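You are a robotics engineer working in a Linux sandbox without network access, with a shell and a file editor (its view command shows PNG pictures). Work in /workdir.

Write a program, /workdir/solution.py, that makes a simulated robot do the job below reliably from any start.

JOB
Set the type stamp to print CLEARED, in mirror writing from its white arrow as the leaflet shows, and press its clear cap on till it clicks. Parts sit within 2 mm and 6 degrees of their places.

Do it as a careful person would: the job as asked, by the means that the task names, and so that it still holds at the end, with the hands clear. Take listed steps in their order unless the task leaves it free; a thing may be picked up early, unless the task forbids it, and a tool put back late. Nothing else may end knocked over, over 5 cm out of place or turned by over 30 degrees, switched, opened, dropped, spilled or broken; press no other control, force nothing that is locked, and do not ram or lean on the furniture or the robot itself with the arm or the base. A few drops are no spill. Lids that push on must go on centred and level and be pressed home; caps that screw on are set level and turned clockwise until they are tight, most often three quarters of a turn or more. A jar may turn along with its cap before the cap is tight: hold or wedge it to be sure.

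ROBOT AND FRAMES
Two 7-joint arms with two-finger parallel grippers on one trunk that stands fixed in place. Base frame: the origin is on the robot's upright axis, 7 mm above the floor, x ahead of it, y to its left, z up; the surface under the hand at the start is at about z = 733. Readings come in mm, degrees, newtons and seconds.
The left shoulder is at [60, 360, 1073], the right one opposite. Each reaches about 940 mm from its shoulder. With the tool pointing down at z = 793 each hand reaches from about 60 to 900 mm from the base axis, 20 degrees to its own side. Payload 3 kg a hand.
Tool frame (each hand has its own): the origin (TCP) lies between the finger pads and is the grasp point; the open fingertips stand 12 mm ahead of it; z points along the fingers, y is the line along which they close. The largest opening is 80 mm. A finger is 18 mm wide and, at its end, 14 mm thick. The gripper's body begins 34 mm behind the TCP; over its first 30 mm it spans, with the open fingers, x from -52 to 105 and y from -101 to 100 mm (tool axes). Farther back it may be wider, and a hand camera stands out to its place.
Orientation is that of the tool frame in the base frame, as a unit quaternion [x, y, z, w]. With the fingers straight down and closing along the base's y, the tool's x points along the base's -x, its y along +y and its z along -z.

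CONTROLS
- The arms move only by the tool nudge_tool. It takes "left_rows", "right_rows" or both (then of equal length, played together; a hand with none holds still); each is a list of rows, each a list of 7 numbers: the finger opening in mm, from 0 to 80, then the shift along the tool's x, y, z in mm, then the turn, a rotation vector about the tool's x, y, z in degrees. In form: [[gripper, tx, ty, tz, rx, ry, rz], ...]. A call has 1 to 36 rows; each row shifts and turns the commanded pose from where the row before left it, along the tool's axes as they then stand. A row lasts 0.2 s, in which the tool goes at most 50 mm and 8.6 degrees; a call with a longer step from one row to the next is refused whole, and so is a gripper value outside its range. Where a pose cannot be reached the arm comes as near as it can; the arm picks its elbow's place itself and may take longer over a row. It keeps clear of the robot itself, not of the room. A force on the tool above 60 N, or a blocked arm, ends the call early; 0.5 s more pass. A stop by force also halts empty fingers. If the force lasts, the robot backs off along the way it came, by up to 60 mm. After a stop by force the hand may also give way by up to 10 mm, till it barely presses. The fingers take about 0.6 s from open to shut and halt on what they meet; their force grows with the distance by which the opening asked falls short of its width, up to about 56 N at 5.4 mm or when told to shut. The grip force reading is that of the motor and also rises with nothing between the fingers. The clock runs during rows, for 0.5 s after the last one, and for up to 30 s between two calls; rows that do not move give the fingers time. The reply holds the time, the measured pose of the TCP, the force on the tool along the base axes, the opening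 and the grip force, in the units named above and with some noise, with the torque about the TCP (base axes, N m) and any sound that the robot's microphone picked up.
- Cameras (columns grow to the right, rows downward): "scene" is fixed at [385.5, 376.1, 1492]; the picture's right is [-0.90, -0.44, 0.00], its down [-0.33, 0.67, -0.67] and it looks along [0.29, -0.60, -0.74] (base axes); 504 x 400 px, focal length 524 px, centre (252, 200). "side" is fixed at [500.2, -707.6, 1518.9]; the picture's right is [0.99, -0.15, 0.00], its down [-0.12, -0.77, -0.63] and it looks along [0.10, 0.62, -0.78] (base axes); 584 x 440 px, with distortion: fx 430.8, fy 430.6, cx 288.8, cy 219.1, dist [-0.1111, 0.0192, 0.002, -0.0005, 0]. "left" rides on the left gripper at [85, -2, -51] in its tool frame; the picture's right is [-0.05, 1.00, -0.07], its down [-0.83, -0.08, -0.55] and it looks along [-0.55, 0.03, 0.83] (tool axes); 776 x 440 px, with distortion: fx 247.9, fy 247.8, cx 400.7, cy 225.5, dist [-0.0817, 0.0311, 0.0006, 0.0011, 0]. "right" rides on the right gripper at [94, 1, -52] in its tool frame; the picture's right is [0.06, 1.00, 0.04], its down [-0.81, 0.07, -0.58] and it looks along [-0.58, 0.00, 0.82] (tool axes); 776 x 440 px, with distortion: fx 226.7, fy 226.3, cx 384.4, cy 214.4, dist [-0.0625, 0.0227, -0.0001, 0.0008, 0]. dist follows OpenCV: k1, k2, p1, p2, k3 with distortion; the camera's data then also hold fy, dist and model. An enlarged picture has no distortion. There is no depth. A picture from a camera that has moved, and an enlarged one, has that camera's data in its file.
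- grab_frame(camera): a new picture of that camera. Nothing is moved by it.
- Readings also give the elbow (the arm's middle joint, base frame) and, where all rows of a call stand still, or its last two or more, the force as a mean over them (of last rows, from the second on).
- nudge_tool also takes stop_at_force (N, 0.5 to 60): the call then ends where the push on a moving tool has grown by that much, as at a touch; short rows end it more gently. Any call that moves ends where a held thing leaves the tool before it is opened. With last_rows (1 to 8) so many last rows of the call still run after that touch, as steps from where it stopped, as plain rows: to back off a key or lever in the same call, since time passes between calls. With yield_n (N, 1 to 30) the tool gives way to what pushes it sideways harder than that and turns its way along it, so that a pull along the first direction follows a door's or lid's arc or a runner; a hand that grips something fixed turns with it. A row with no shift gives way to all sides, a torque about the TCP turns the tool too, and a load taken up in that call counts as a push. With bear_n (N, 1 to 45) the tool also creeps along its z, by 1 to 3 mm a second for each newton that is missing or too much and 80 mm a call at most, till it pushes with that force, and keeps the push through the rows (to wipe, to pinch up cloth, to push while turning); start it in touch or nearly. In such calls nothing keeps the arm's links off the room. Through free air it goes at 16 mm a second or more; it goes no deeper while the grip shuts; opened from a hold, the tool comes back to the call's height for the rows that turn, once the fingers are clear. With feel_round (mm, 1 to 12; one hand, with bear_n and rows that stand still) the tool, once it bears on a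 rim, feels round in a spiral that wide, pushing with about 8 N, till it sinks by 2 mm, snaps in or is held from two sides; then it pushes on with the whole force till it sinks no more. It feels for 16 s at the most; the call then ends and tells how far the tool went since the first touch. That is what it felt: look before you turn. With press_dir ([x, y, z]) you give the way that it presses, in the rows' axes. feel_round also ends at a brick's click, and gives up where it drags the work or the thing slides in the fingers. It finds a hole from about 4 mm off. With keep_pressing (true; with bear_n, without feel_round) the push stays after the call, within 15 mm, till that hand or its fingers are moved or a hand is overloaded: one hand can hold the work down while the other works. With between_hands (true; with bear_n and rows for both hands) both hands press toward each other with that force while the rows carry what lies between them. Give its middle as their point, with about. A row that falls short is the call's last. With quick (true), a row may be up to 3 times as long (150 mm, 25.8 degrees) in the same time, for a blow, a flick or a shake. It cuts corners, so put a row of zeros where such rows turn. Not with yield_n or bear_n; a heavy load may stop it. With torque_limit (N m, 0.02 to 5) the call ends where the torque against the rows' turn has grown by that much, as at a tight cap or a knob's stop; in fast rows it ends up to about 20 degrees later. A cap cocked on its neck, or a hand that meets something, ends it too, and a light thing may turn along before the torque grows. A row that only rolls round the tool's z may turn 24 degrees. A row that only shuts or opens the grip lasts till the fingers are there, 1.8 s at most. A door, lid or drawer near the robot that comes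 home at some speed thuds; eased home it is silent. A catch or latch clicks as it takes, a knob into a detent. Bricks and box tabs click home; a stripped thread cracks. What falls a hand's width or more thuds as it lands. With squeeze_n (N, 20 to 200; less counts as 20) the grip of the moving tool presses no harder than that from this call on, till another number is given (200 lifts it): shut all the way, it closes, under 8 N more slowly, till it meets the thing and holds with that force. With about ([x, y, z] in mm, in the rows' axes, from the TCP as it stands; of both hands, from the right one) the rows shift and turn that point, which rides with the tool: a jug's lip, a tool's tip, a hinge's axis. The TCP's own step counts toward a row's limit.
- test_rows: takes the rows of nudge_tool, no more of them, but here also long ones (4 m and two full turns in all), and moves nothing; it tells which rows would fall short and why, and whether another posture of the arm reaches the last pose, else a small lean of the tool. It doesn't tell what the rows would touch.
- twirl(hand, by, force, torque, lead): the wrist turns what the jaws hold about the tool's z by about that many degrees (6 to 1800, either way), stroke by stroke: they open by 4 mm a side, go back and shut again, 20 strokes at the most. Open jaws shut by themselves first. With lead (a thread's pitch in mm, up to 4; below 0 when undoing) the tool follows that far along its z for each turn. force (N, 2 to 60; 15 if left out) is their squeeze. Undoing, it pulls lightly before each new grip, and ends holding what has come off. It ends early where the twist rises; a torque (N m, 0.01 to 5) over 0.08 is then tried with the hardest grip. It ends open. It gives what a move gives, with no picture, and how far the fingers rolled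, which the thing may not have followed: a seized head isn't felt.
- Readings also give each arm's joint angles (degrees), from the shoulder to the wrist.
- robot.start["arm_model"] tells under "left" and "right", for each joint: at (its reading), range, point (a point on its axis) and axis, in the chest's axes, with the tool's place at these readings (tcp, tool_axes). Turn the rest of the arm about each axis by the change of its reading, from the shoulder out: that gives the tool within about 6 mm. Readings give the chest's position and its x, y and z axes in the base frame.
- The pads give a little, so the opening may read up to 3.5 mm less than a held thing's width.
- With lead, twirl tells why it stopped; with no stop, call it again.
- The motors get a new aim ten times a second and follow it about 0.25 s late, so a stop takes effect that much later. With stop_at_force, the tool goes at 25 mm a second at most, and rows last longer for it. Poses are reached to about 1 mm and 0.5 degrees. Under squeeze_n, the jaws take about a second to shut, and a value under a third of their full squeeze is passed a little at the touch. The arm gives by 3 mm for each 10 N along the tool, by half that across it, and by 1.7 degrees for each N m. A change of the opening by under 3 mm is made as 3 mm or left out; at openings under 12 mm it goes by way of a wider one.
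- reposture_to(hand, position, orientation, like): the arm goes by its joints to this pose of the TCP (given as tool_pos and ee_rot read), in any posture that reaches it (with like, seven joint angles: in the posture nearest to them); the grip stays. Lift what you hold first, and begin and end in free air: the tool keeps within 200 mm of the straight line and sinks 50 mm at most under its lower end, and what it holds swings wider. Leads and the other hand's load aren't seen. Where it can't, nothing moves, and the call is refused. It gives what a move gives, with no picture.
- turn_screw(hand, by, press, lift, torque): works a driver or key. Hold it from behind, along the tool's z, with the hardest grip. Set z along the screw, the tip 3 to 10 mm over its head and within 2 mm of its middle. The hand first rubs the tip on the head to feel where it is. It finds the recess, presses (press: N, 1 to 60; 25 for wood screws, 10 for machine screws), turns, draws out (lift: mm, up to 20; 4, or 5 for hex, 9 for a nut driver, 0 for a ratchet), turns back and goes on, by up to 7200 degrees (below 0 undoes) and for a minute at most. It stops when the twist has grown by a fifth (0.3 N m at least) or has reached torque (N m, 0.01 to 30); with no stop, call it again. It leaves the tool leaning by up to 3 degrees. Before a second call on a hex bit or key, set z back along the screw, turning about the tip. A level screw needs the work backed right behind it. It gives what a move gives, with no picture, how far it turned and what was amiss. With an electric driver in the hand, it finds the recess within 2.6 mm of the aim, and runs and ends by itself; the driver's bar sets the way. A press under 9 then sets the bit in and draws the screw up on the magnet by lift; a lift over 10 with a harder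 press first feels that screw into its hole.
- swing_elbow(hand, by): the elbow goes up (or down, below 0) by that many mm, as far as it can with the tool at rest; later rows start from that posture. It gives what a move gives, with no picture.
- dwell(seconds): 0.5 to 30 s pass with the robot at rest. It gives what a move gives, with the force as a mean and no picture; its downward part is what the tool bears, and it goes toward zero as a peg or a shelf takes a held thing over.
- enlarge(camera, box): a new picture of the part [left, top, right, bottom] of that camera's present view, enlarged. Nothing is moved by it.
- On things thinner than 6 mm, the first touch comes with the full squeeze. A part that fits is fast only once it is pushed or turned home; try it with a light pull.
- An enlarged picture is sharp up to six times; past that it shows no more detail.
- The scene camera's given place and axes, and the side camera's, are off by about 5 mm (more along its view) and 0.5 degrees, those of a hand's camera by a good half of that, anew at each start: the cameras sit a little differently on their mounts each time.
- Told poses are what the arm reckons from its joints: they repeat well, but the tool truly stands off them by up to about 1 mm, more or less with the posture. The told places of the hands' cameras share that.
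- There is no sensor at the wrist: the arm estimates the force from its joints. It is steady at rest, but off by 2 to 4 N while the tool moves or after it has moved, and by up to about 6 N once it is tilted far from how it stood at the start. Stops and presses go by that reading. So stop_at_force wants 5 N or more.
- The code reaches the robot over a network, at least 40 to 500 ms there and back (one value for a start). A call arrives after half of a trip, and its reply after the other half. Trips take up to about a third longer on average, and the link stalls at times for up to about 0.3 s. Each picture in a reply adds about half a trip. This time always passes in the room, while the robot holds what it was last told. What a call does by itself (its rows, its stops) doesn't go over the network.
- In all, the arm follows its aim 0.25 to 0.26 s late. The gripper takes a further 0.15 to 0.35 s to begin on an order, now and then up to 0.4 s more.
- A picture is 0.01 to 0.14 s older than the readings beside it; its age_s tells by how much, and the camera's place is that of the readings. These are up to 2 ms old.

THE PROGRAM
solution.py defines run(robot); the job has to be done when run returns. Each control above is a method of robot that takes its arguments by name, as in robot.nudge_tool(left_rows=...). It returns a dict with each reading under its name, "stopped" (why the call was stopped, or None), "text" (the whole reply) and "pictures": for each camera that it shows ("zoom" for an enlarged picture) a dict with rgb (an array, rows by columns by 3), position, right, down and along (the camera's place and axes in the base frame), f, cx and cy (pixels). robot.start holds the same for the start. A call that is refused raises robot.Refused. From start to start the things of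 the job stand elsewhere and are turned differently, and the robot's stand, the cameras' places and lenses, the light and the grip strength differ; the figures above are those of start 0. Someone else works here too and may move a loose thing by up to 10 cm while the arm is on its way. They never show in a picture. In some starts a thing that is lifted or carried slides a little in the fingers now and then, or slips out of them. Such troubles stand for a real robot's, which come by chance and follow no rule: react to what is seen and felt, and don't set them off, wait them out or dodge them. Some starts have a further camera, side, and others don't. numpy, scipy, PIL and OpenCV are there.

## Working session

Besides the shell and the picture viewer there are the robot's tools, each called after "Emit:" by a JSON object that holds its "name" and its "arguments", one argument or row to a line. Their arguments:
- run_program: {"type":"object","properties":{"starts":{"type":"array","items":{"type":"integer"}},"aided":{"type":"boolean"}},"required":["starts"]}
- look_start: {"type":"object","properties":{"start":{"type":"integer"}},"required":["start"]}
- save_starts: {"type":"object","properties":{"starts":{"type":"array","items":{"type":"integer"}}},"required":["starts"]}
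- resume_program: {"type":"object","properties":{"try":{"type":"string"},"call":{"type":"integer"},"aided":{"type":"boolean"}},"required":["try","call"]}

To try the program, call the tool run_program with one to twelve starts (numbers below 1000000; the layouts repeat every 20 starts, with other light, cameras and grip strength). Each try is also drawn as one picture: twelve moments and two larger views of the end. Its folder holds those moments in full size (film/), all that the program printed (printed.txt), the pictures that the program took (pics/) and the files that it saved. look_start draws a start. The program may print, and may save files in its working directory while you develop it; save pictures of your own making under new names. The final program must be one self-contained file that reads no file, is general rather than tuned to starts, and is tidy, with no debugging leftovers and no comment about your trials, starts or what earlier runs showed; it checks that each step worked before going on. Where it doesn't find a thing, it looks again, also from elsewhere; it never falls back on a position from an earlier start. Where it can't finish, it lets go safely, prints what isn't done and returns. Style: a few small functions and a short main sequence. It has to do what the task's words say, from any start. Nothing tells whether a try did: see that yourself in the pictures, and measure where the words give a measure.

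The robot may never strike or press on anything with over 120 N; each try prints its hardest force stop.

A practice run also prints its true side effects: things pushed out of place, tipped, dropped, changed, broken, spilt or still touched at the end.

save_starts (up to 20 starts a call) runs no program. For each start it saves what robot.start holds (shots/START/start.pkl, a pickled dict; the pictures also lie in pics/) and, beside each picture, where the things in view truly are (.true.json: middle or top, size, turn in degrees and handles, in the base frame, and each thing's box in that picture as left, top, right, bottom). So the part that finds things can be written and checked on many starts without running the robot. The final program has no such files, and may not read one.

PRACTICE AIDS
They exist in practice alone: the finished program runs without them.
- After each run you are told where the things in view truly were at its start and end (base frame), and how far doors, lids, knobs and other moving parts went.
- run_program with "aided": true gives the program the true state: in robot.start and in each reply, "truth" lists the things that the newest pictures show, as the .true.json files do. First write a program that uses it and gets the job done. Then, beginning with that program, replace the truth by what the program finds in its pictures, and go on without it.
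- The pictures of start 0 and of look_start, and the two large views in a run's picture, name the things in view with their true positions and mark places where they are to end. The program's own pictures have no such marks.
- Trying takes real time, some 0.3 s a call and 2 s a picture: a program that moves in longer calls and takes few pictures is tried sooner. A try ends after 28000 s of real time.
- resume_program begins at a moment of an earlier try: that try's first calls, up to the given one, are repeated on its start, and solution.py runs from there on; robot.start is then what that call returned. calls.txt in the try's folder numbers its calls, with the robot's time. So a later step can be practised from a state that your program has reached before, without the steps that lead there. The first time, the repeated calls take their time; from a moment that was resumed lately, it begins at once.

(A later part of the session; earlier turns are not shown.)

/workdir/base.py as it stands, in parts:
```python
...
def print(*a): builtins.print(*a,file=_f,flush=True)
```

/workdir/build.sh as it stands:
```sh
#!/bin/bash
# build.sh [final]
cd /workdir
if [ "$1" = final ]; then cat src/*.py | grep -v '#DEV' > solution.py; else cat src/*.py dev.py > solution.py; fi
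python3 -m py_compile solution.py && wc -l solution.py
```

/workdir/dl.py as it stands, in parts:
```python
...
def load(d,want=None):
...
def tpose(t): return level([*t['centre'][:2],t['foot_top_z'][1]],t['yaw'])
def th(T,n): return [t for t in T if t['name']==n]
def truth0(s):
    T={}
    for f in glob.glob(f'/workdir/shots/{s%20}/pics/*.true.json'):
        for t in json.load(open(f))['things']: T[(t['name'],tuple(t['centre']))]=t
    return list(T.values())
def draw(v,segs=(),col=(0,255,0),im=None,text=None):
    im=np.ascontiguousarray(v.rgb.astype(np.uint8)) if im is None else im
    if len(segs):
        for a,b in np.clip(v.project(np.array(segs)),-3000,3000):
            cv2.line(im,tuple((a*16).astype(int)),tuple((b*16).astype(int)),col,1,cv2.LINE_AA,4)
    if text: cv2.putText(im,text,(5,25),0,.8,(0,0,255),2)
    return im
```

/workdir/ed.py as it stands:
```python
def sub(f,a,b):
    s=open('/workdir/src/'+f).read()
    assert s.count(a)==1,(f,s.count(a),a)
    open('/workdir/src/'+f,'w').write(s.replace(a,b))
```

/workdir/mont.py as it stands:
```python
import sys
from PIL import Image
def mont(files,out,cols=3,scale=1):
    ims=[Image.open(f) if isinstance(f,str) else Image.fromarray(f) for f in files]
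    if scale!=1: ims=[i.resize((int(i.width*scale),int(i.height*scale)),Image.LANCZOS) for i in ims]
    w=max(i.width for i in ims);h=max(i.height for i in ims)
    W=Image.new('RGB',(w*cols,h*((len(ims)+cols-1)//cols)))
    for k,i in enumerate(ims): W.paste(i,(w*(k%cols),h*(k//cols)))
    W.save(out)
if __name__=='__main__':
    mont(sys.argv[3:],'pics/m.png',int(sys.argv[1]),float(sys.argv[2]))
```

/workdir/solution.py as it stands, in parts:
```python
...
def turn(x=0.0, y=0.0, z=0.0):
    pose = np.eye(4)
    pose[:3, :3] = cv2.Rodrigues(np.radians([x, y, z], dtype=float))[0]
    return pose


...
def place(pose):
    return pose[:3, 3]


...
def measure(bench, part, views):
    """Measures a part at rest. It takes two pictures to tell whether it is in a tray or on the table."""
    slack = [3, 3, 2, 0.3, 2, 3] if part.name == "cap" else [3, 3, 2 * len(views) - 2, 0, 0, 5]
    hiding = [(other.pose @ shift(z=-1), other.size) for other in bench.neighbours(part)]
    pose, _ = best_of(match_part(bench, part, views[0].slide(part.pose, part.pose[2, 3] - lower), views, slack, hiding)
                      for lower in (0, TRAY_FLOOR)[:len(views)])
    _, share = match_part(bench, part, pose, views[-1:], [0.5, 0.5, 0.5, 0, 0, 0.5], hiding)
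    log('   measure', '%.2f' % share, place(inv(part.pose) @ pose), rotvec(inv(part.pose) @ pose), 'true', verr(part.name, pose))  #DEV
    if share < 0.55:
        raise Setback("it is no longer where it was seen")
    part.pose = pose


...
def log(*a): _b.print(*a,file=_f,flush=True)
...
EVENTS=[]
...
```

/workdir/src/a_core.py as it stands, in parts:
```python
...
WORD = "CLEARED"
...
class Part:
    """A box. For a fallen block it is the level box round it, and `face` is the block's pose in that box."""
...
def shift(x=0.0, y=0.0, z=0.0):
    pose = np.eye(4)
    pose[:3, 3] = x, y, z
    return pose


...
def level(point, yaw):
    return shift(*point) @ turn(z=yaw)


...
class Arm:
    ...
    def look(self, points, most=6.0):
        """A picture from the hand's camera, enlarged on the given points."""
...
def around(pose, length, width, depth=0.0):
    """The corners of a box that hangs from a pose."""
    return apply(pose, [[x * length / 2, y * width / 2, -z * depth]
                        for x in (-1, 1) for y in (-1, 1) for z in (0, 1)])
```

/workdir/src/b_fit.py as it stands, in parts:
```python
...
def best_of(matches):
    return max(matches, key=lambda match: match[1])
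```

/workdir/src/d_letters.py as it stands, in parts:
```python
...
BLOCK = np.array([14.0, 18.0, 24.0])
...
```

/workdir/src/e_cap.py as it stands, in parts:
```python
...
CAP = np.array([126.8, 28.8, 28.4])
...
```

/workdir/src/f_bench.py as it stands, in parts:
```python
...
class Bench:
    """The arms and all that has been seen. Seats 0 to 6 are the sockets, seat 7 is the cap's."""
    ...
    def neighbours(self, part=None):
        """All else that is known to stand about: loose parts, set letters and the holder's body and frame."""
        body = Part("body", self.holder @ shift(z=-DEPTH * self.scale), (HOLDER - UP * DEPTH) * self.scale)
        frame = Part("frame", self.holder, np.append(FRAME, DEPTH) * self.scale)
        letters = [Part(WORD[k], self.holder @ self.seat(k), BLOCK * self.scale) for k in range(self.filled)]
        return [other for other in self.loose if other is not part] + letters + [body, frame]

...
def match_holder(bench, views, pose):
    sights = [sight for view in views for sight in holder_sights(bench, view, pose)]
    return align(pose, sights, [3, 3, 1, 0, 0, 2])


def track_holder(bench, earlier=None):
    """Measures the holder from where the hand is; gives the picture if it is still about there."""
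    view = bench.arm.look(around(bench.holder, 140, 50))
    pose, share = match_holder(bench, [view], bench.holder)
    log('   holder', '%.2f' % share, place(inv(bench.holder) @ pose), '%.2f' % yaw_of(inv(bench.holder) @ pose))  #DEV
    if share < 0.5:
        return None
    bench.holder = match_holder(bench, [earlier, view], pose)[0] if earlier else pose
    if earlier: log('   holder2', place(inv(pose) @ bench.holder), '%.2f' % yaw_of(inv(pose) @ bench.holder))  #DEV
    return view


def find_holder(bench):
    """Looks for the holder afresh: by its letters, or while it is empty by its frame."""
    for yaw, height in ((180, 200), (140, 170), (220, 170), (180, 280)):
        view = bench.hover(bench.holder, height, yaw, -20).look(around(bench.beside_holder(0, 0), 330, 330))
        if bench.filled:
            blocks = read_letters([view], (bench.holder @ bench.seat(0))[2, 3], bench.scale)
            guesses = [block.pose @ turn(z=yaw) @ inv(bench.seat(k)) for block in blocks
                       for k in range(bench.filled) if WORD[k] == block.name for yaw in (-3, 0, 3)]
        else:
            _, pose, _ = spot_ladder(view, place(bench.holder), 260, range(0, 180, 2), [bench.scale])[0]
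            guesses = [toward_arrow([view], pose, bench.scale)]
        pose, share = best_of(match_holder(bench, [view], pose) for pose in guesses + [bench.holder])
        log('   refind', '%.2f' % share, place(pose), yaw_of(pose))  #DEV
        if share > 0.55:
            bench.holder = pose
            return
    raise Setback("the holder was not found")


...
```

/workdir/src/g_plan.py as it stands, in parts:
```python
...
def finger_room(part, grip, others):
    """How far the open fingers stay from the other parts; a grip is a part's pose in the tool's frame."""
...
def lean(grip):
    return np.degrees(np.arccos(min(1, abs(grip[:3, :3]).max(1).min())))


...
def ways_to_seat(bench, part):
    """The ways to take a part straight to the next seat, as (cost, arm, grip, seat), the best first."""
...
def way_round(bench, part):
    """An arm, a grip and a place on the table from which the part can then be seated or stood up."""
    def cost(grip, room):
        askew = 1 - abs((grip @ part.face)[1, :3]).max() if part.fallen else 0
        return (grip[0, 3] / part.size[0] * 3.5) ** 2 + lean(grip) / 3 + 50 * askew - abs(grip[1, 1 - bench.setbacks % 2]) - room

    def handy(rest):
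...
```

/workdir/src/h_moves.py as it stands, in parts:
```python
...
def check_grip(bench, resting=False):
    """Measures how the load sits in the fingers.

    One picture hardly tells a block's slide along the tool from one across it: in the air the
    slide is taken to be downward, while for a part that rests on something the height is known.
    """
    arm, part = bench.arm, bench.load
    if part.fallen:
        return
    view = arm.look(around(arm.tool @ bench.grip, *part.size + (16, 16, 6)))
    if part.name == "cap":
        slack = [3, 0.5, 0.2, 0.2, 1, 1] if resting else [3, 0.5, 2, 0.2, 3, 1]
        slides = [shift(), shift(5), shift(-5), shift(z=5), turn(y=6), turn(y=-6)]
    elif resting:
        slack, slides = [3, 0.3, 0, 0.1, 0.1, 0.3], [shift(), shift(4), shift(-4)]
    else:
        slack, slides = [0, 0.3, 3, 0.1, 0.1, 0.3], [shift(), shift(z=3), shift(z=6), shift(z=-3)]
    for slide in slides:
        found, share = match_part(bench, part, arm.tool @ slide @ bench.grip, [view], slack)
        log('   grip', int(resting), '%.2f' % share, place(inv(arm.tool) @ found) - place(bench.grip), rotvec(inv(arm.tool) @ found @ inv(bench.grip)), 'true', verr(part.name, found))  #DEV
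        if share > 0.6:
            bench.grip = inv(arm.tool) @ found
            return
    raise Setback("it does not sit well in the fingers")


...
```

```bash
cd /workdir && cat > t20.py <<'E'
exec(open('/workdir/t8.py').read().split('for s in range(20)')[0])
for s in range(20):
    T=truth0(s);b=Bench(types.SimpleNamespace(start=pickle.load(open(f'shots/{s}/start.pkl','rb'))))
    h=th(T,'stamp holder')[0];b.holder=tpose(h);b.scale=h['size'][0]/152;t=th(T,'type stamp leaflet')
    b.leaflet=level([*t[0]['centre'][:2],b.table],t[0]['yaw']+90)@shift(-96) if t else level([*h['centre'][:2],b.table],10)@shift(150)
    b.loose=[Part(t['name'][7].upper(),tpose(t),BLOCK*b.scale) for t in T if t['name'].startswith('letter')]+[Part('cap',tpose(th(T,'stamp cap')[0]),CAP*b.scale)]
    out=[];t0=time.time()
    for n in [*WORD,'cap']:
        p=min([p for p in b.loose if p.name==n],key=lambda p:min([w[0] for w in ways_to_seat(b,p)]+[99]));o=n+':'
        if not ways_to_seat(b,p):
            try:
                a,g,r=way_round(b,p);o+=a.name[0]+('%.0f'%lean(g) if lean(g)>1 else '')+'(%.1f|%.0f)'%(finger_room(p,g,b.neighbours(p)),g[0,3])+'>';b.arm=a;p.pose=r
            except Setback: out.append(o+'FAIL');b.filled+=1;continue
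        _,a,g,_=ways_to_seat(b,p)[0];b.arm=a;rm=finger_room(p,g,b.neighbours(p));out.append(o+a.name[0]+('B' if g[0,0]>0 else '')+('%.0f'%lean(g) if lean(g)>1 else '')+('(%.1f)'%rm if rm<4 else ''));b.loose.remove(p);b.filled+=1
    print(s,' '.join(out),'%.1fs'%(time.time()-t0))
E
python3 t20.py
```

```text
0 C:r L:r E:rB(2.4) A:r R:r E:l D:l cap:r 0.1s
1 C:l L:l10(2.8) E:r A:r R:r E:lB D:l cap:r 0.1s
2 C:r10(3.3) L:l10(2.3) E:l A:l(3.2) R:l E:l D:l cap:r 0.1s
3 C:l(4.0|-0)>l L:l E:l A:l R:lB E:l(4.0|-0)>r D:l10 cap:r 1.0s
4 C:l(3.5) L:l E:l A:l(4.0|3)>l R:lB E:l(4.0|-3)>l D:l cap:r(4.0|0)>lB 1.3s
5 C:r(4.0|-0)>r L:l E:l A:r R:r E:r10 D:r cap:rB 0.6s
6 C:r L:l10(3.7) E:r A:r R:r E:r D:r cap:r 0.1s
7 C:l L:l E:r A:l R:l(3.7) E:lB D:l cap:r 0.1s
8 C:l L:l E:l A:l R:l E:l D:l(3.0|0)>l cap:r 0.6s
9 C:l L:lB E:l A:r(1.8) R:r(4.0|-0)>r E:l(4.0|-3)>r D:r10 cap:r10 0.8s
10 C:l L:l E:l(2.5) A:l R:l E:lB D:lB cap:r 0.1s
11 C:l(4.0|-0)>l L:l E:l A:l(4.0|-0)>l R:l E:l D:l cap:r 1.1s
12 C:l L:l E:l A:l R:l(4.0|0)>l E:l D:l cap:r 0.5s
13 C:l(4.0|-0)>l L:l8(4.0|0)>l E:l A:l R:l E:l D:l(4.0|-3)>r cap:r 1.6s
14 C:l L:l E:l A:r(4.0|-0)>r R:r E:r D:rB cap:r 0.6s
15 C:l L:l E:l A:l R:l(1.4|-0)>l E:l D:l cap:r 0.4s
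16 C:l8(4.0|-3)>l L:l E:l A:lB(3.5) R:l E:l(4.0|0)>l D:l cap:r 1.1s
17 C:l(4.0|0)>l L:l(4.0|-0)>l E:l A:r(3.0) R:l E:l15(4.0|-6)>l D:lB cap:r 1.6s
18 C:l L:l E:l A:l R:l E:lB D:l cap:r 0.1s
19 C:l L:r E:l A:l R:l15(2.9|6)>r E:l(3.9) D:l cap:r 0.5s
```

```bash
cd /workdir && cp -r src src_v3 && cat ed.py && python3 - <<'E'
from ed import sub
sub('g_plan.py','''        return (grip[0, 3] / part.size[0] * 3.5) ** 2 + lean(grip) / 3 + 50 * askew - abs(grip[1, 1 - bench.setbacks % 2]) - room
''','''        off_middle, preferred_faces = 3.5 * grip[0, 3] / part.size[0], abs(grip[1, 1 - bench.setbacks % 2])
        return off_middle ** 2 + lean(grip) / 3 + 50 * askew - preferred_faces + 6 / max(room, 0.1)
''')
E
python3 t20.py | sed -n '3,20p'; python3 t18.py; cat drop.py
```

```text
def sub(f,a,b):
    s=open('/workdir/src/'+f).read()
    assert s.count(a)==1,(f,s.count(a),a)
    open('/workdir/src/'+f,'w').write(s.replace(a,b))
2 C:r10(3.3) L:l10(2.3) E:l A:l(3.2) R:l E:l D:l cap:r 0.1s
3 C:l(3.2|-3)>l L:l E:l A:l R:lB E:l(4.0|-0)>r D:l10 cap:r 1.0s
4 C:l(3.5) L:l E:l A:l(3.0|-0)>l R:lB E:l(4.0|-3)>l D:l cap:r(4.0|0)>lB 1.3s
5 C:r(4.0|0)>r L:l E:l A:r R:r E:r10 D:r cap:rB 0.6s
6 C:r L:l10(3.7) E:r A:r R:r E:r D:r cap:r 0.1s
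7 C:l L:l E:r A:l R:l(3.7) E:lB D:l cap:r 0.1s
8 C:l L:l E:l A:l R:l E:l D:l(3.0|0)>l cap:r 0.7s
9 C:l L:lB E:l A:r(1.8) R:r(4.0|0)>r E:l(4.0|-3)>r D:r10 cap:r10 0.9s
10 C:l L:l E:l(2.5) A:l R:l E:lB D:lB cap:r 0.1s
11 C:l(4.0|0)>l L:l E:l A:l(4.0|0)>l R:l E:l D:l cap:r 1.2s
12 C:l L:l E:l A:l R:l(4.0|0)>l E:l D:l cap:r 0.5s
13 C:l(4.0|0)>l L:l8(4.0|0)>l E:l A:l R:l E:l D:l(4.0|-3)>r cap:r 1.7s
14 C:l L:l E:l A:r(4.0|0)>r R:r E:r D:rB cap:r 0.6s
15 C:l L:l E:l A:l R:l(1.7|3)>l E:l D:l cap:r 0.5s
16 C:l8(3.2|0)>l L:l E:l A:lB(3.5) R:l E:l(4.0|0)>l D:l cap:r 1.1s
17 C:l(4.0|0)>l L:l(4.0|0)>l E:l A:r(3.0) R:l E:l15(4.0|-6)>l D:lB cap:r 1.6s
18 C:l L:l E:l A:l R:l E:lB D:l cap:r 0.1s
19 C:l L:r E:l A:l R:l15(2.9|6)>r E:l(3.9) D:l cap:r 0.5s
10 right [ 5.35 -2.72  1.  ] 26.999999999999996 4.0 0.4115941524505615
15 right [-2.41 -1.3   1.58] 29.54657340538829 4.0 0.1807420253753662
12 left [ 0.   -0.    3.55] 0.0 4.0 0.17008733749389648
19 right [ 0. -0.  3.] 0.0 4.0 0.18173861503601074

# practice harness: lets the load fall on purpose to exercise the recovery
_lower_into=lower_into;_dropped=set();_rng=None
def lower_into(bench,seat):
    global _rng
    _rng=_rng or np.random.default_rng(int(abs(bench.holder[0,3])*1000)%100000)
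    arm=bench.arm
    if bench.filled in DROPS and bench.filled not in _dropped:
        _dropped.add(bench.filled)
        goal=bench.holder@shift(z=45)@seat@inv(bench.grip);t=_rng.choice([0,0.3,0.6,1,1])
        goal[:2,3]=t*place(goal)[:2]+(1-t)*place(arm.tool)[:2]
        if t==0: arm.rise(25);goal=shift(z=30)@arm.aim
        else: bench.travel_askew(arm,goal)
        arm.jaws=arm.opening+5;arm.go(goal);arm.set_jaws(0)
        n='stamp cap' if bench.load.name=='cap' else f'letter {bench.load.name.lower()} block'
        arm.look(around(arm.tool@shift(z=70),300,300))
        log('DROP',n,t,[(x['centre'],x['yaw'],x['tilt']) for x in PROXY.truth or [] if x['name']==n],'table %.0f'%bench.table)
        raise Setback('test drop')
    return _lower_into(bench,seat)
_bring=bring
def bring(bench,name):
    if bench.filled>max(DROPS) or sum('not found' in e for e in EVENTS): raise KeyError('end of test')
    return _bring(bench,name)
```

```bash
cd /workdir && python3 - <<'E'
from ed import sub
sub('g_plan.py','''- preferred_faces + 6 / max(room, 0.1)''','''- preferred_faces + 4 * (room < 1.5) - room''')
E
python3 t20.py | sed -n '4p;5p;16,17p'; cat > moved.py <<'E'

# practice harness: falsifies the holder's believed place to exercise the recovery
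_lower_into=lower_into;_done=set();_rng=np.random.default_rng(5)
def _fake(bench):
    a=_rng.uniform(0,360);d=_rng.uniform(25,90)
    off=level([0,0,0],a)@shift(d);off=place(off);off[0]=-abs(off[0])
    bench.holder=shift(*off)@bench.holder@turn(z=_rng.uniform(-12,12));log('FAKE',off);EVENTS.append('FAKE %.0f'%d)
def lower_into(bench,seat):
    if bench.filled in (0,1,4,7) and bench.filled not in _done:
        _done.add(bench.filled);_fake(bench)
    return _lower_into(bench,seat)
_press=press
def press(bench,seat,forces):
    if bench.filled==7 and 8 not in _done:
        _done.add(8);forces=[]
    return _press(bench,seat,forces)
_tb_=take_bearings
def take_bearings(bench,arm):
    global _rng
    _tb_(bench,arm);_rng=np.random.default_rng(int(abs(bench.holder[0,3])*1000)%100000)
E
./build.sh; cat moved.py >> solution.py
```

```text
3 C:l(4.0|-0)>l L:l E:l A:l R:lB E:l(4.0|-0)>r D:l10 cap:r 1.0s
4 C:l(3.5) L:l E:l A:l(4.0|3)>l R:lB E:l(4.0|-3)>l D:l cap:r(4.0|0)>lB 1.2s
15 C:l L:l E:l A:l R:l(1.7|3)>l E:l D:l cap:r 0.4s
16 C:l8(4.0|-3)>l L:l E:l A:lB(3.5) R:l E:l(4.0|0)>l D:l cap:r 1.1s
1329 solution.py
```

Emit:
{"name": "run_program", "arguments": {
  "starts": [41,56,43,49],
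  "aided": true
}}

```text
start 41: the program ran to its end; ended at 486 s after 297 calls; force stops 0; side effects: none; picture: runs/022_start41/film.png
truly, at the start (base frame, mm): stamp holder middle [612.0, -22.0, 755.0], turned 53.0 degrees; letter c block middle [657.0, 157.0, 756.0], turned 143.0 degrees; letter l block middle [615.0, 184.0, 756.0], turned -43.0 degrees; letter e block middle [557.0, 198.0, 756.0], turned 99.0 degrees; letter a block middle [604.0, 149.0, 756.0], turned 143.0 degrees; letter r block middle [564.0, 127.0, 756.0], turned 38.0 degrees; letter e block middle [640.0, 245.0, 756.0], turned 99.0 degrees; letter d block middle [525.0, 223.0, 756.0], turned -39.0 degrees; stamp cap middle [616.0, -181.0, 758.0], turned 87.0 degrees; letter p block middle [599.0, 242.0, 756.0], turned -82.0 degrees; letter b block middle [654.0, 195.0, 756.0], turned -88.0 degrees; type tray middle [603.0, 191.0, 746.0], turned -85.0 degrees; cap tray middle [609.0, -192.0, 746.0], turned -83.0 degrees; type stamp leaflet middle [868.0, -71.0, 873.0], turned -99.0 degrees
truly, at the end (base frame, mm): stamp holder middle [613.0, -23.0, 755.0], turned 53.0 degrees; letter c block middle [643.0, 17.0, 772.0], turned 53.0 degrees; letter l block middle [632.0, 3.0, 772.0], turned 53.0 degrees; letter e block middle [623.0, -10.0, 772.0], turned 53.0 degrees; letter a block middle [613.0, -23.0, 772.0], turned 53.0 degrees; letter r block middle [603.0, -36.0, 772.0], turned 53.0 degrees; letter e block middle [593.0, -49.0, 772.0], turned 52.0 degrees; letter d block middle [583.0, -63.0, 772.0], turned 53.0 degrees; stamp cap middle [613.0, -23.0, 774.0], turned 52.0 degrees; letter p block middle [599.0, 242.0, 756.0], turned -82.0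 degrees; type tray middle [603.0, 191.0, 746.0], turned -85.0 degrees; cap tray middle [609.0, -192.0, 746.0], turned -83.0 degrees; letter b block middle [654.0, 195.0, 756.0], turned -88.0 degrees
FAKE 67; fC; FAKE 75; FAKE 83; fE; FAKE 52

start 56: the program ran to its end; ended at 658 s after 398 calls; force stops 0; side effects: none; picture: runs/022_start56/film.png
truly, at the start (base frame, mm): stamp holder middle [659.0, -49.0, 749.0], turned -145.0 degrees; letter c block middle [769.0, 120.0, 750.0], turned -26.0 degrees; letter l block middle [705.0, 236.0, 750.0], turned -48.0 degrees; letter e block middle [680.0, 120.0, 750.0], turned -23.0 degrees; letter a block middle [736.0, 156.0, 750.0], turned 116.0 degrees; letter r block middle [735.0, 113.0, 750.0], turned -158.0 degrees; letter e block middle [798.0, 189.0, 750.0], turned -147.0 degrees; letter d block middle [671.0, 182.0, 750.0], turned -46.0 degrees; stamp cap middle [659.0, -306.0, 753.0], turned 84.0 degrees; cap tray middle [659.0, -306.0, 739.0], turned -104.0 degrees; letter p block middle [745.0, 209.0, 750.0], turned -103.0 degrees; type tray middle [733.0, 165.0, 739.0], turned -106.0 degrees; letter b block middle [776.0, 153.0, 750.0], turned -109.0 degrees; type stamp leaflet middle [884.0, -104.0, 866.0], turned -104.0 degrees
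truly, at the end (base frame, mm): stamp holder middle [660.0, -54.0, 749.0], turned -145.0 degrees; letter c block middle [616.0, -84.0, 768.0], turned -145.0 degrees; letter l block middle [631.0, -74.0, 768.0], turned -146.0 degrees; letter e block middle [645.0, -64.0, 768.0], turned -145.0 degrees; letter a block middle [660.0, -53.0, 768.0], turned -145.0 degrees; letter r block middle [675.0, -43.0, 768.0], turned -145.0 degrees; letter e block middle [690.0, -33.0, 768.0], turned -145.0 degrees; letter d block middle [705.0, -22.0, 768.0], turned -145.0 degrees; stamp cap middle [660.0, -54.0, 770.0], turned -145.0 degrees; cap tray middle [659.0, -306.0, 739.0], turned -104.0 degrees
relay C; FAKE 61; FAKE 62; fL; fA; FAKE 47; set_letter 4: the holder was not found @201; fR; relay E; fE; fD; FAKE 34; press_cap_home 7: it did not click @382

start 43: the program ran to its end; ended at 725 s after 367 calls; force stops 0; side effects: none; picture: runs/022_start43/film.png
truly, at the start (base frame, mm): stamp holder middle [690.0, -55.0, 760.0], turned 157.0 degrees; letter c block middle [718.0, 180.0, 762.0], turned -176.0 degrees; letter l block middle [743.0, 119.0, 762.0], turned 69.0 degrees; letter e block middle [736.0, 221.0, 762.0], turned -34.0 degrees; letter a block middle [781.0, 81.0, 762.0], turned -45.0 degrees; letter r block middle [739.0, 152.0, 762.0], turned 105.0 degrees; letter e block middle [806.0, 190.0, 762.0], turned -35.0 degrees; letter d block middle [701.0, 131.0, 762.0], turned 38.0 degrees; stamp cap middle [634.0, -317.0, 764.0], turned 83.0 degrees; letter p block middle [764.0, 197.0, 762.0], turned -111.0 degrees; cap tray middle [645.0, -309.0, 751.0], turned -88.0 degrees; type tray middle [745.0, 155.0, 752.0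], turned -114.0 degrees; letter b block middle [787.0, 137.0, 762.0], turned -117.0 degrees
truly, at the end (base frame, mm): stamp holder middle [697.0, -56.0, 760.0], turned 158.0 degrees; letter c block middle [651.0, -38.0, 777.0], turned 158.0 degrees; letter l block middle [667.0, -44.0, 777.0], turned 158.0 degrees; letter e block middle [682.0, -50.0, 777.0], turned 158.0 degrees; letter a block middle [697.0, -56.0, 777.0], turned 158.0 degrees; letter r block middle [713.0, -62.0, 777.0], turned 158.0 degrees; letter e block middle [728.0, -68.0, 777.0], turned 158.0 degrees; letter d block middle [743.0, -74.0, 777.0], turned 158.0 degrees; stamp cap middle [697.0, -56.0, 779.0], turned 158.0 degrees; cap tray middle [645.0, -309.0, 751.0], turned -88.0 degrees
relay C; FAKE 72; FAKE 47; fE; set_letter 3: it is no longer where it was seen @139; fA; FAKE 61; set_letter 4: the holder has moved @186; relay E; fE; FAKE 36; press_cap_home 7: it did not click @351

start 49: the program ran to its end; ended at 437 s after 223 calls; force stops 0; side effects: none; picture: runs/022_start49/film.png
truly, at the start (base frame, mm): stamp holder middle [717.0, -36.0, 747.0], turned -170.0 degrees; letter c block middle [635.0, 206.0, 748.0], turned -81.0 degrees; letter l block middle [688.0, 166.0, 748.0], turned 135.0 degrees; letter e block middle [574.0, 220.0, 748.0], turned -172.0 degrees; letter a block middle [601.0, 128.0, 748.0], turned -174.0 degrees; letter r block middle [606.0, 167.0, 748.0], turned 55.0 degrees; letter e block middle [672.0, 239.0, 748.0], turned 169.0 degrees; letter d block middle [637.0, 149.0, 748.0], turned 125.0 degrees; stamp cap middle [809.0, -237.0, 750.0], turned -46.0 degrees; letter p block middle [633.0, 242.0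, 748.0], turned -73.0 degrees; letter b block middle [688.0, 209.0, 748.0], turned -79.0 degrees; type tray middle [644.0, 198.0, 737.0], turned -76.0 degrees; cap tray middle [809.0, -237.0, 737.0], turned -63.0 degrees
truly, at the end (base frame, mm): stamp holder middle [717.0, -36.0, 747.0], turned -170.0 degrees; letter c block middle [666.0, -45.0, 764.0], turned -170.0 degrees; letter l block middle [524.0, -69.0, 744.0], turned 0.0 degrees; letter e block middle [574.0, 220.0, 748.0], turned -172.0 degrees; letter a block middle [601.0, 128.0, 748.0], turned -174.0 degrees; letter r block middle [606.0, 167.0, 748.0], turned 55.0 degrees; letter e block middle [672.0, 239.0, 748.0], turned 169.0 degrees; letter d block middle [637.0, 149.0, 748.0], turned 125.0 degrees; stamp cap middle [809.0, -237.0, 750.0], turned -46.0 degrees; letter p block middle [633.0, 242.0, 748.0], turned -73.0 degrees
Not done: letter L, letter E, letter A, letter R, letter E, letter D, the cap. Gave up at letter L: the holder was not found.
FAKE 72; FAKE 26; set_letter 1: the holder was not found @93; set_letter 1: the holder was not found @126; set_letter 1: the holder was not found @154; set_letter 1: the holder was not found @184; set_letter 1: the holder was not found @213
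```

```bash
cd /workdir && grep -E "FAKE|refind|SETB|holder " runs/022_start49/out.txt | sed -E 's/ +/ /g' | cut -c1-100 | head -40; echo; grep -E "FAKE|refind|SETB|press|EXTRA" runs/022_start56/out.txt | sed -E 's/ +/ /g' | cut -c1-100;  echo; grep -E "FAKE|refind|SETB|press|EXTRA" runs/022_start43/out.txt runs/022_start41/out.txt -h| sed -E 's/ +/ /g' | cut -c1-100
```

```text
FAKE [-19.83 69.39 0. ]
 holder 0.09 [0.29 3.8 0.37] -4.80
 refind 0.50 [717.02 -35.85 761.76] -170.01675550229487
 refind 0.48 [717.48 -36.29 761.41] -170.24115281349142
 refind 0.58 [716.37 -35.78 762.17] -169.90621231861851
 holder 1.00 [-0.36 0.7 -1.3 ] -0.02
 holder 1.00 [-0.3 -0.37 0.03] 0.02
 holder 0.94 [-0.1 0.21 -0.37] 0.02
FAKE [-25.74 -4.11 0. ]
 holder 0.46 [-0.42 0.03 -0.24] 1.10
 refind 0.53 [717. -35.48 760.11] -169.77673953736743
 refind 0.50 [717.34 -36.28 761.46] -170.15372652939442
 refind 0.55 [717.11 -35.66 761.68] -169.50398029648733
 refind 0.18 [691.01 -40.47 760.92] -170.5037485431455
SETBACK set_letter the holder was not found call 93
 holder 0.44 [-0.79 -0.06 0.24] 1.14
 refind 0.52 [717.1 -36.29 760.24] -170.27484352278404
 refind 0.51 [717.12 -35.57 761.59] -169.86777283149735
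 refind 0.52 [716.92 -36.25 761.88] -169.95857158574952
 refind 0.20 [691.66 -40.2 760.85] -170.56906275252038
SETBACK set_letter the holder was not found call 126
 holder 0.44 [-0.92 0.17 -0.01] 1.13
 refind 0.50 [717.2 -36.17 759.93] -170.20625546022373
 refind 0.23 [691.17 -40.54 760.21] -169.87383840692837
 refind 0.52 [717.04 -36.14 761.67] -169.95139253041475
 refind 0.23 [691.09 -40.39 760.85] -170.4126058270182
SETBACK set_letter the holder was not found call 154
 holder 0.45 [-1.04 -0.01 0.11] 1.15
 refind 0.26 [690.19 -40.71 760.8 ] -170.32135171325064
 refind 0.50 [717.13 -35.48 761.74] -169.84053849338082
 refind 0.53 [717. -36.11 761.62] -169.97185732312474
 refind 0.18 [691.35 -40.14 760.82] -170.81728902976246
SETBACK set_letter the holder was not found call 184
 holder 0.43 [-0.6 -0.02 -0.11] 1.16
 refind 0.53 [716.93 -35.81 759.89] -169.79735760164135
 refind 0.50 [717.18 -35.42 761.75] -169.8142270631256
 refind 0.54 [717.14 -36.32 761.79] -169.94560316296426
 refind 0.19 [690.41 -40.42 760.55] -170.85717711418695
SETBACK set_letter the holder was not found call 213

FAKE [-50.77 33.53 0. ]
 refind 0.50 [659.48 -48.51 766. ] -144.92095368809146
 refind 0.50 [659.75 -48.92 764.46] -144.95487107357678
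 refind 0.66 [659.34 -49.03 765.88] -144.84689908460123
FAKE [-33.35 -52.38 0. ]
 refind 0.53 [659.95 -49.35 764.67] -145.14088111732372
 refind 0.62 [659.46 -49.19 765.76] -144.9278282022666
FAKE [-44.28 -15.68 0. ]
 refind 0.47 [660.73 -50.84 765.79] -144.96706309991848
 refind 0.51 [660.97 -50.25 764.98] -144.52803408770015
 refind 0.55 [659.86 -51.3 766.9 ] -144.6552753194655
 refind 0.55 [660.95 -49.89 765.66] -144.55766370410845
SETBACK set_letter the holder was not found call 201
 refind 0.47 [660.69 -50.5 765.88] -145.01311110292326
 refind 0.53 [661.01 -50.49 764.87] -144.47359936018344
 refind 0.59 [660.04 -51.27 766.96] -144.72691845770785
FAKE [-30.27 15.42 0. ]
 refind 0.74 [659.33 -53.16 766.64] -145.52942020655755
SETBACK press_cap_home it did not click call 382
 EXTRA 392 {'heard': 'snap'}
 press 52 [ 0.91 0.26 -11.78] [-15.0, -12.1, 44.9] True

FAKE [-49.11 -52.05 0. ]
 refind 0.65 [689.87 -53.61 774.81] 157.49980680150307
FAKE [ -2.89 -46.66 0. ]
 refind 0.73 [689.66 -54.1 774.91] 157.70208579638515
SETBACK set_letter it is no longer where it was seen call 139
FAKE [ -7.32 -60.34 0. ]
SETBACK set_letter the holder has moved call 186
 refind 0.55 [693.25 -58.2 774.53] 158.18024828558424
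FAKE [-20.75 -28.82 0. ]
 refind 0.67 [696.56 -57.28 774.86] 158.42560613365595
SETBACK press_cap_home it did not click call 351
 EXTRA 361 {'heard': 'snap'}
 press 52 [ 2.49 -2.09 -12.26] [-11.1, -3.9, 40.5] True
FAKE [-65.54 14.55 0. ]
 refind 0.77 [612.17 -22.25 769.82] 52.75052905277347
FAKE [-35.45 -66.17 0. ]
 refind 0.75 [612.74 -22.1 770.72] 52.71306555841831
FAKE [-32.32 -76.4 0. ]
 refind 0.56 [611.06 -23.13 770.03] 52.81156730947569
FAKE [-48.49 17.53 0. ]
 refind 0.68 [610.64 -23.25 770.8 ] 52.86952363573181
 EXTRA 292 {'heard': 'snap'}
```

```bash
cd /workdir && cat > t21.py <<'E'
from dl import *
a=load('022_start49',lambda t,n:'find_holder' in t and 70<n<95)
b=load('022_start56',lambda t,n:'find_holder' in t and 185<n<203)
mont([draw(v,text=str(v.n)) for v in a+b],'pics/m.png',2)
im=Image.open('pics/m.png');im.resize((im.width*2//3,im.height*2//3)).save('pics/m.png')
E
python3 t21.py
```

```text
(no output)
```

View /workdir/pics/m.png

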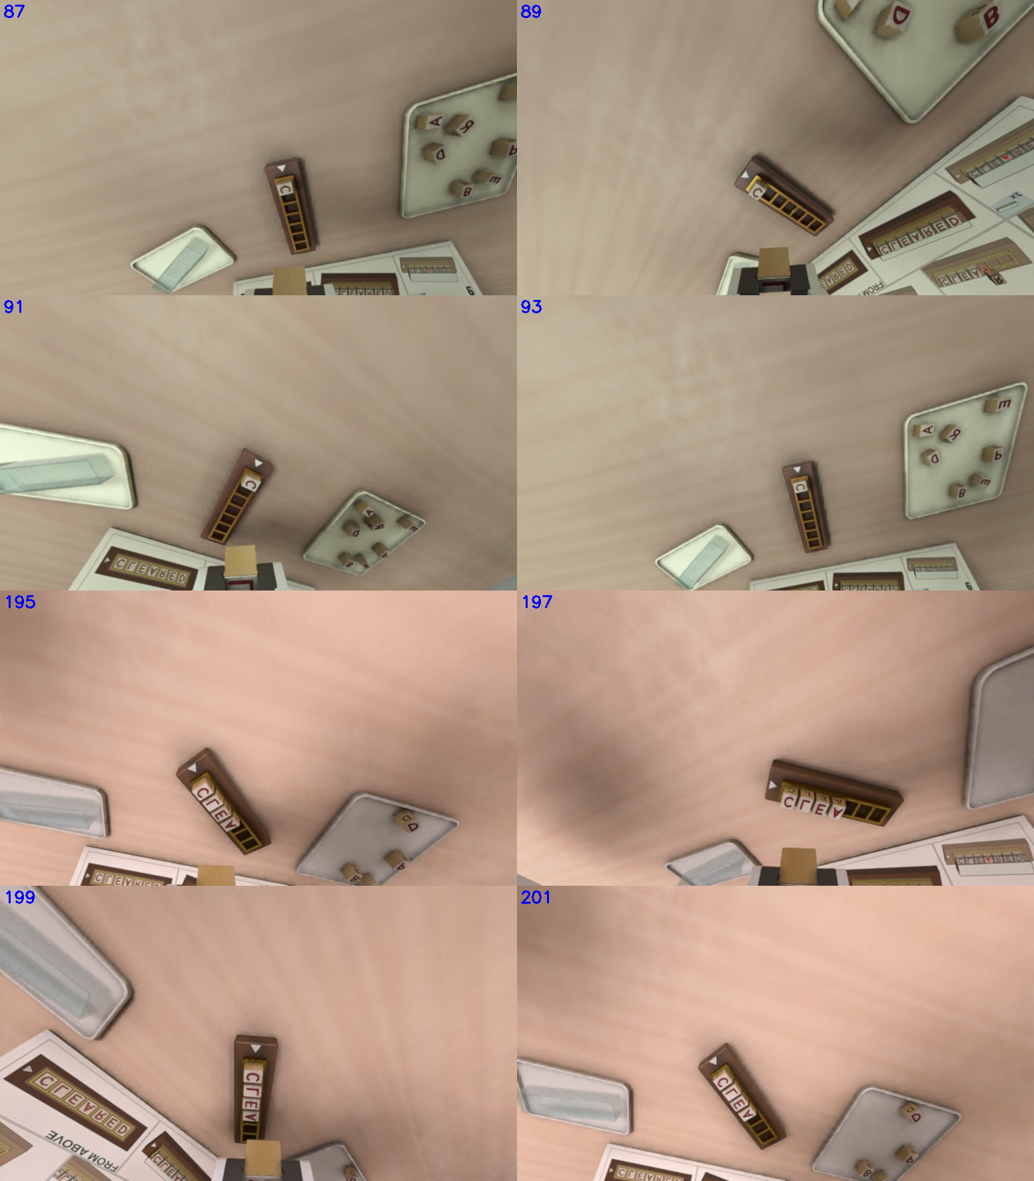

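```bash
cd /workdir && cat runs/021_*/out.txt runs/017_*/out.txt | awk '/ holder /{print substr($2,1,3)}' | sort | uniq -c; cat runs/021_*/out.txt | awk '/ holder /{if($2<0.75) print $0}' | head -30; python3 - <<'E'
from ed import sub
sub('f_bench.py','''        pose, share = best_of(match_holder(bench, [view], pose) for pose in guesses + [bench.holder])
''','''        pose, _ = best_of(match_holder(bench, [view], pose) for pose in guesses + [bench.holder])
        pose, share = match_holder(bench, [bench.arm.look(around(pose, 150, 60))], pose)
''')
sub('f_bench.py','''        if share > 0.55:
            bench.holder = pose''','''        if share > 0.6:
            bench.holder = pose''')
E
```

```text
      1 0.2
      8 0.4
      5 0.5
      9 0.6
     39 0.7
    162 0.8
    218 0.9
     84 1.0
   holder 0.72 [ 0.21 -0.07  0.42] 0.08
   holder 0.73 [-0.28  0.49  0.21] 0.15
```

```bash
cd /workdir && python3 - <<'E'
from ed import sub
sub('f_bench.py','''    if share < 0.5:
        return None''','''    if share < 0.55:
        return None''')
E
./build.sh; cat moved.py >> solution.py; cat src/*.py | grep -v '#DEV' | awk 'length>118{print NR": "length": "$0}'; python3 -m pyflakes --version 2>&1 | head -1
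```

```text
1330 solution.py
627: 121:         scores = ((np.min(sides, 0) + sides[0] + sides[1]) / 3 - rough / 2) * (apply(inv(leaflet), points)[..., 0] < -25)
874: 120:     rolled = [shift(*place(spot)) @ turn(z=yaw) @ shift(120) for spot in bench.haunts[:1] for yaw in range(30, 360, 60)]
876: 122:     for finder, spot in [*product(finders, bench.haunts), *product(finders[1:], rolled), *product(finders, round_holder)]:
1018: 119:     pose, _ = best_of(match_part(bench, part, views[0].slide(part.pose, part.pose[2, 3] - lower), views, slack, hiding)
1132: 126:         if arm.go(above(40, along), above(depth + 9, along), stride=3, stop_at_force=TOUCH) or not track_holder(bench, askew):
python3.13: No module named pyflakes
```

Emit:
{"name": "run_program", "arguments": {
  "starts": [49,57],
  "aided": true
}}

```text
start 49: the program ran to its end; ended at 617 s after 285 calls; force stops 0; side effects: none; picture: runs/023_start49/film.png
truly, at the start (base frame, mm): stamp holder middle [717.0, -36.0, 747.0], turned -170.0 degrees; letter c block middle [635.0, 206.0, 748.0], turned -81.0 degrees; letter l block middle [688.0, 166.0, 748.0], turned 135.0 degrees; letter e block middle [574.0, 220.0, 748.0], turned -172.0 degrees; letter a block middle [601.0, 128.0, 748.0], turned -174.0 degrees; letter r block middle [606.0, 167.0, 748.0], turned 55.0 degrees; letter e block middle [672.0, 239.0, 748.0], turned 169.0 degrees; letter d block middle [637.0, 149.0, 748.0], turned 125.0 degrees; stamp cap middle [809.0, -237.0, 750.0], turned -46.0 degrees; letter p block middle [633.0, 242.0, 748.0], turned -73.0 degrees; letter b block middle [688.0, 209.0, 748.0], turned -79.0 degrees; type tray middle [644.0, 198.0, 737.0], turned -76.0 degrees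; cap tray middle [809.0, -237.0, 737.0], turned -63.0 degrees
truly, at the end (base frame, mm): stamp holder middle [717.0, -36.0, 747.0], turned -170.0 degrees; letter c block middle [666.0, -45.0, 764.0], turned -170.0 degrees; letter l block middle [614.0, -69.0, 739.0], turned -179.0 degrees; letter e block middle [574.0, 220.0, 748.0], turned -172.0 degrees; letter a block middle [601.0, 128.0, 748.0], turned -174.0 degrees; letter r block middle [606.0, 167.0, 748.0], turned 55.0 degrees; letter e block middle [672.0, 239.0, 748.0], turned 169.0 degrees; letter d block middle [637.0, 149.0, 748.0], turned 125.0 degrees; stamp cap middle [809.0, -237.0, 750.0], turned -46.0 degrees; letter p block middle [633.0, 242.0, 748.0], turned -73.0 degrees
Not done: letter L, letter E, letter A, letter R, letter E, letter D, the cap. Gave up at letter L: neither hand can get at it.
FAKE 74; FAKE 56; set_letter 1: the holder was not found @91; set_letter 1: the holder was not found @127; set_letter 1: the holder was not found @160; set_letter 1: the holder was not found @194; set_letter 1: neither hand can get at it @283

start 57: the program ran to its end; ended at 517 s after 327 calls; force stops 0; side effects: none; picture: runs/023_start57/film.png
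truly, at the start (base frame, mm): stamp holder middle [601.0, -17.0, 763.0], turned 36.0 degrees; letter c block middle [655.0, 259.0, 765.0], turned -161.0 degrees; letter l block middle [566.0, 237.0, 765.0], turned -93.0 degrees; letter e block middle [650.0, 197.0, 765.0], turned -88.0 degrees; letter a block middle [574.0, 182.0, 765.0], turned 124.0 degrees; letter r block middle [540.0, 208.0, 765.0], turned -91.0 degrees; letter e block middle [598.0, 237.0, 765.0], turned -88.0 degrees; letter d block middle [611.0, 197.0, 765.0], turned 102.0 degrees; stamp cap middle [652.0, -221.0, 767.0], turned 95.0 degrees; letter p block middle [599.0, 269.0, 765.0], turned -77.0 degrees; letter b block middle [659.0, 227.0, 765.0], turned -83.0 degrees; type tray middle [608.0, 218.0, 754.0], turned -80.0 degrees; cap tray middle [672.0, -220.0, 754.0], turned -82.0 degrees; type stamp leaflet middle [876.0, 80.0, 881.0], turned -75.0 degrees
truly, at the end (base frame, mm): stamp holder middle [601.0, -19.0, 763.0], turned 36.0 degrees; letter c block middle [642.0, 11.0, 781.0], turned 36.0 degrees; letter l block middle [628.0, 1.0, 781.0], turned 36.0 degrees; letter e block middle [573.0, -39.0, 781.0], turned 36.0 degrees; letter a block middle [601.0, -19.0, 781.0], turned 36.0 degrees; letter r block middle [587.0, -29.0, 781.0], turned 36.0 degrees; letter e block middle [614.0, -9.0, 781.0], turned 36.0 degrees; letter d block middle [560.0, -49.0, 781.0], turned 37.0 degrees; stamp cap middle [601.0, -19.0, 783.0], turned 36.0 degrees; letter p block middle [599.0, 269.0, 765.0], turned -77.0 degrees; type tray middle [608.0, 218.0, 754.0], turned -80.0 degrees; letter b block middle [659.0, 227.0, 765.0], turned -83.0 degrees; cap tray middle [672.0, -220.0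, 754.0], turned -82.0 degrees
relay C; FAKE 53; relay L; FAKE 76; fL; FAKE 70; FAKE 75; press_cap_home 7: it did not click @316
```

```bash
cd /workdir && sed -n '14,200p' runs/023_start49/out.txt | sed -E 's/ +/ /g' | cut -c1-120 | head -90
```

```text
 lowered 0 [-0.17 0.28 0.51] [-0.11 -0.07 -0.04] [-2.4, 0.2, 0.5] call 62
 holder 0.94 [ 0.01 -0.04 0.19] -0.02
 seated C 1.00 [ 0.02 0.38 -0.01] true [-0.1 -0.2 0.3] -0 t0
 direct L left 1 lean 0 call 66
 measure 0.79 [ 0.1 -0.19 0. ] [ 0. 0. -3.07] true [ 0.2 0.7 -0.1] 2 t0
 measure 1.00 [0.13 0.22 0.26] [0. 0. 1.24] true [ 0.1 0.4 -0.3] 1 t0
 grip 1 1.00 [-0.67 0.26 0. ] [ 0.01 0.03 -0.06] true [ 0. 0.1 -0.3] -0 t0
FAKE [-55.06 -9.78 0. ]
 holder 0.33 [-1.76 -0.28 -0.64] 4.23
 refind 0.58 [665. -44.77 761.04] -170.04584518083723
 refind 0.55 [665.39 -44.98 760.79] -170.06847582061275
 refind 0.52 [664.98 -45.28 761.62] -169.95786599994412
 refind 0.54 [665.03 -44.52 760.63] -170.0538187459611
SETBACK set_letter the holder was not found call 91
 clutter [0.02 0.03 0.02 0.03 0.02 0.02 0.02 0.03 0.03 0.03]
 grip 0 0.85 [ 0. -0.07 0.35] [ 0.01 -0.02 -0.05] true [-0.3 0.5 0. ] 0 t0
 direct L left -1 lean 0 call 100
 measure 0.98 [0.1 0.58 0. ] [0. 0. 2.46] true [ 0.6 -0.1 -0.5] -1 t0
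 measure 0.87 [ 0.11 -0.15 0.26] [ 0. 0. -1.01] true [ 0.5 0.1 -0.7] -0 t0
 grip 1 1.00 [-0.17 0.04 -0. ] [-0.03 -0.01 0.07] true [0.4 0.3 0.3] -0 t0
 holder 0.33 [-0.47 -0.07 -0.38] 4.21
 refind 0.59 [665.01 -44.87 761.4 ] -170.0641581017948
 refind 0.55 [665.68 -44.89 760.59] -170.06162526844756
 refind 0.54 [664.76 -45.08 761.6 ] -170.02576918144555
 refind 0.54 [664.77 -44.56 760.8 ] -170.02641596396634
SETBACK set_letter the holder was not found call 127
 clutter [0.02 0.03 0.02 0.03 0.02 0.02 0.03 0.03 0.03 0.03]
 grip 0 0.84 [-0. -0.17 0.31] [-0.05 0. 0.12] true [-0.3 0. 0.2] 0 t0
 direct L left -1 lean 0 call 136
 measure 0.92 [ 0.08 -0.13 0. ] [ 0. 0. -1.86] true [-0.2 -0.2 -0.5] 2 t0
 measure 0.87 [ 0.16 -0.17 -0.3 ] [0. 0. 1.] true [-0.4 0. -0.2] 1 t0
 grip 1 0.84 [-0.16 0.1 0. ] [ 0. -0. -0.04] true [-0.5 0.2 0.8] -0 t0
 holder 0.32 [-1.38 -0.48 -0.39] 4.18
 refind 0.57 [664.7 -44.96 761.16] -170.0348771535631
 refind 0.55 [665.68 -44.75 760.7 ] -170.0756454410461
 refind 0.54 [664.97 -45.26 761.55] -170.01353694385307
 refind 0.55 [664.99 -44.55 760.79] -170.04284192743614
SETBACK set_letter the holder was not found call 160
 clutter [0.02 0.03 0.02 0.03 0.02 0.02 0.02 0.03 0.03 0.03]
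 grip 0 0.84 [-0. -0.06 -0.47] [-0.03 0. 0.04] true [ 0.2 -0.1 -0.1] 0 t0
 direct L left -1 lean 0 call 169
 measure 0.94 [ 0.09 -0.14 0. ] [ 0. 0. -1.86] true [ 0.2 0.4 -0.5] 2 t0
 measure 0.87 [ 0.11 -0.07 -0.21] [0. 0. 0.8] true [ 0.1 0.5 -0.2] 1 t0
 grip 1 0.84 [-0.4 0.14 0. ] [ 0.01 0. -0.06] true [-0.4 0.1 0.8] -0 t0
 holder 0.32 [-1.06 -0.32 -0.29] 4.18
 refind 0.58 [664.98 -45.05 761.56] -170.0642847318089
 refind 0.56 [665.52 -44.71 760.75] -170.06058863120433
 refind 0.56 [664.91 -45.46 761.55] -169.97366286442502
 refind 0.55 [664.83 -44.61 761.01] -170.00823159600696
SETBACK set_letter the holder was not found call 194
 STOP 196 run>run>achieve>recover>free_spots>hover>travel>go>play stopped in row 10 (left hand): the held thing left the
 EXTRA 196 {'heard': 'thud'}
 search L find_blocks [ 641.3 -45.1 1012.1] DREAP
 search L find_blocks [493.94 -72.82 756.45] DRA
 fallen 0.84 0.32 [0. 0.23 0.32 0.33 0.61] [706.75 -48.73 44.59] [ 0.58 -0.5 0.64]
 fallen 0.81 0.33 [0. 0.33 0.33 0.58 0.87] [625.88 -68.77 6.7 ] [ 1. 0.01 -0. ]
 fallen 0.81 0.33 [0. 0.33 0.33 0.58 0.87] [625.88 -68.77 6.7 ] [ 1. 0.01 -0. ]
 fallen 0.81 0.21 [0. 0. 0.21 0.22 0.65] [714.09 -55.38 59.58] [ 0.17 -0.34 0.92]
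 fallen 0.78 0.33 [0.06 0.24 0.33 0.58 0.62] [636.66 -71.24 19.67] [ 0.97 -0.13 0.21]
 fallen 0.78 0.35 [0.21 0.25 0.35 0.44 0.54] [638.22 -71.56 21.44] [ 0.97 -0.1 0.22]
 fallen 0.74 0.39 [0. 0. 0.39 0.42 0.43] [750.66 -30.35 29.44] [0.35 0.71 0.61]
 fallen 0.71 0.31 [0. 0. 0.31 0.39 0.55] [750.66 -5.21 41.36] [0.07 0.79 0.61]
 search L find_fallen [ 641.3 -45.1 1012.1] 
 search L find_fallen [493.94 -72.82 756.45] 
 fallen 0.71 0.32 [0. 0.28 0.32 0.33 0.62] [680.38 -44.94 34.89] [-0.65 -0.55 0.52]
 fallen 0.67 0.27 [0. 0. 0.27 0.52 0.63] [674.43 -58.32 56.97] [ 0.2 -0.41 0.89]
 fallen 0.67 0.67 [0.33 0.46 0.67 0.68 0.75] [744.4 -43.73 17.52] [ 0.98 0.18 -0.02]
 search L find_fallen [ 745.22 14.9 1012.1 ] 
 search L find_fallen [ 641.3 74.9 1012.1] 
 search L find_fallen [ 537.38 14.9 1012.1 ] 
 fallen 0.92 0.79 [0. 0.25 0.79 0.97 1. ] [626.86 -68.57 6.72] [ 1. -0. -0.]
 search L find_fallen [ 537.38 -105.1 1012.1 ] L
 clutter [0.03 0.03 0.02 0.04 0.02 0.03 0.02 0.03 1.4 0.03]
SETBACK set_letter neither hand can get at it call 283
```

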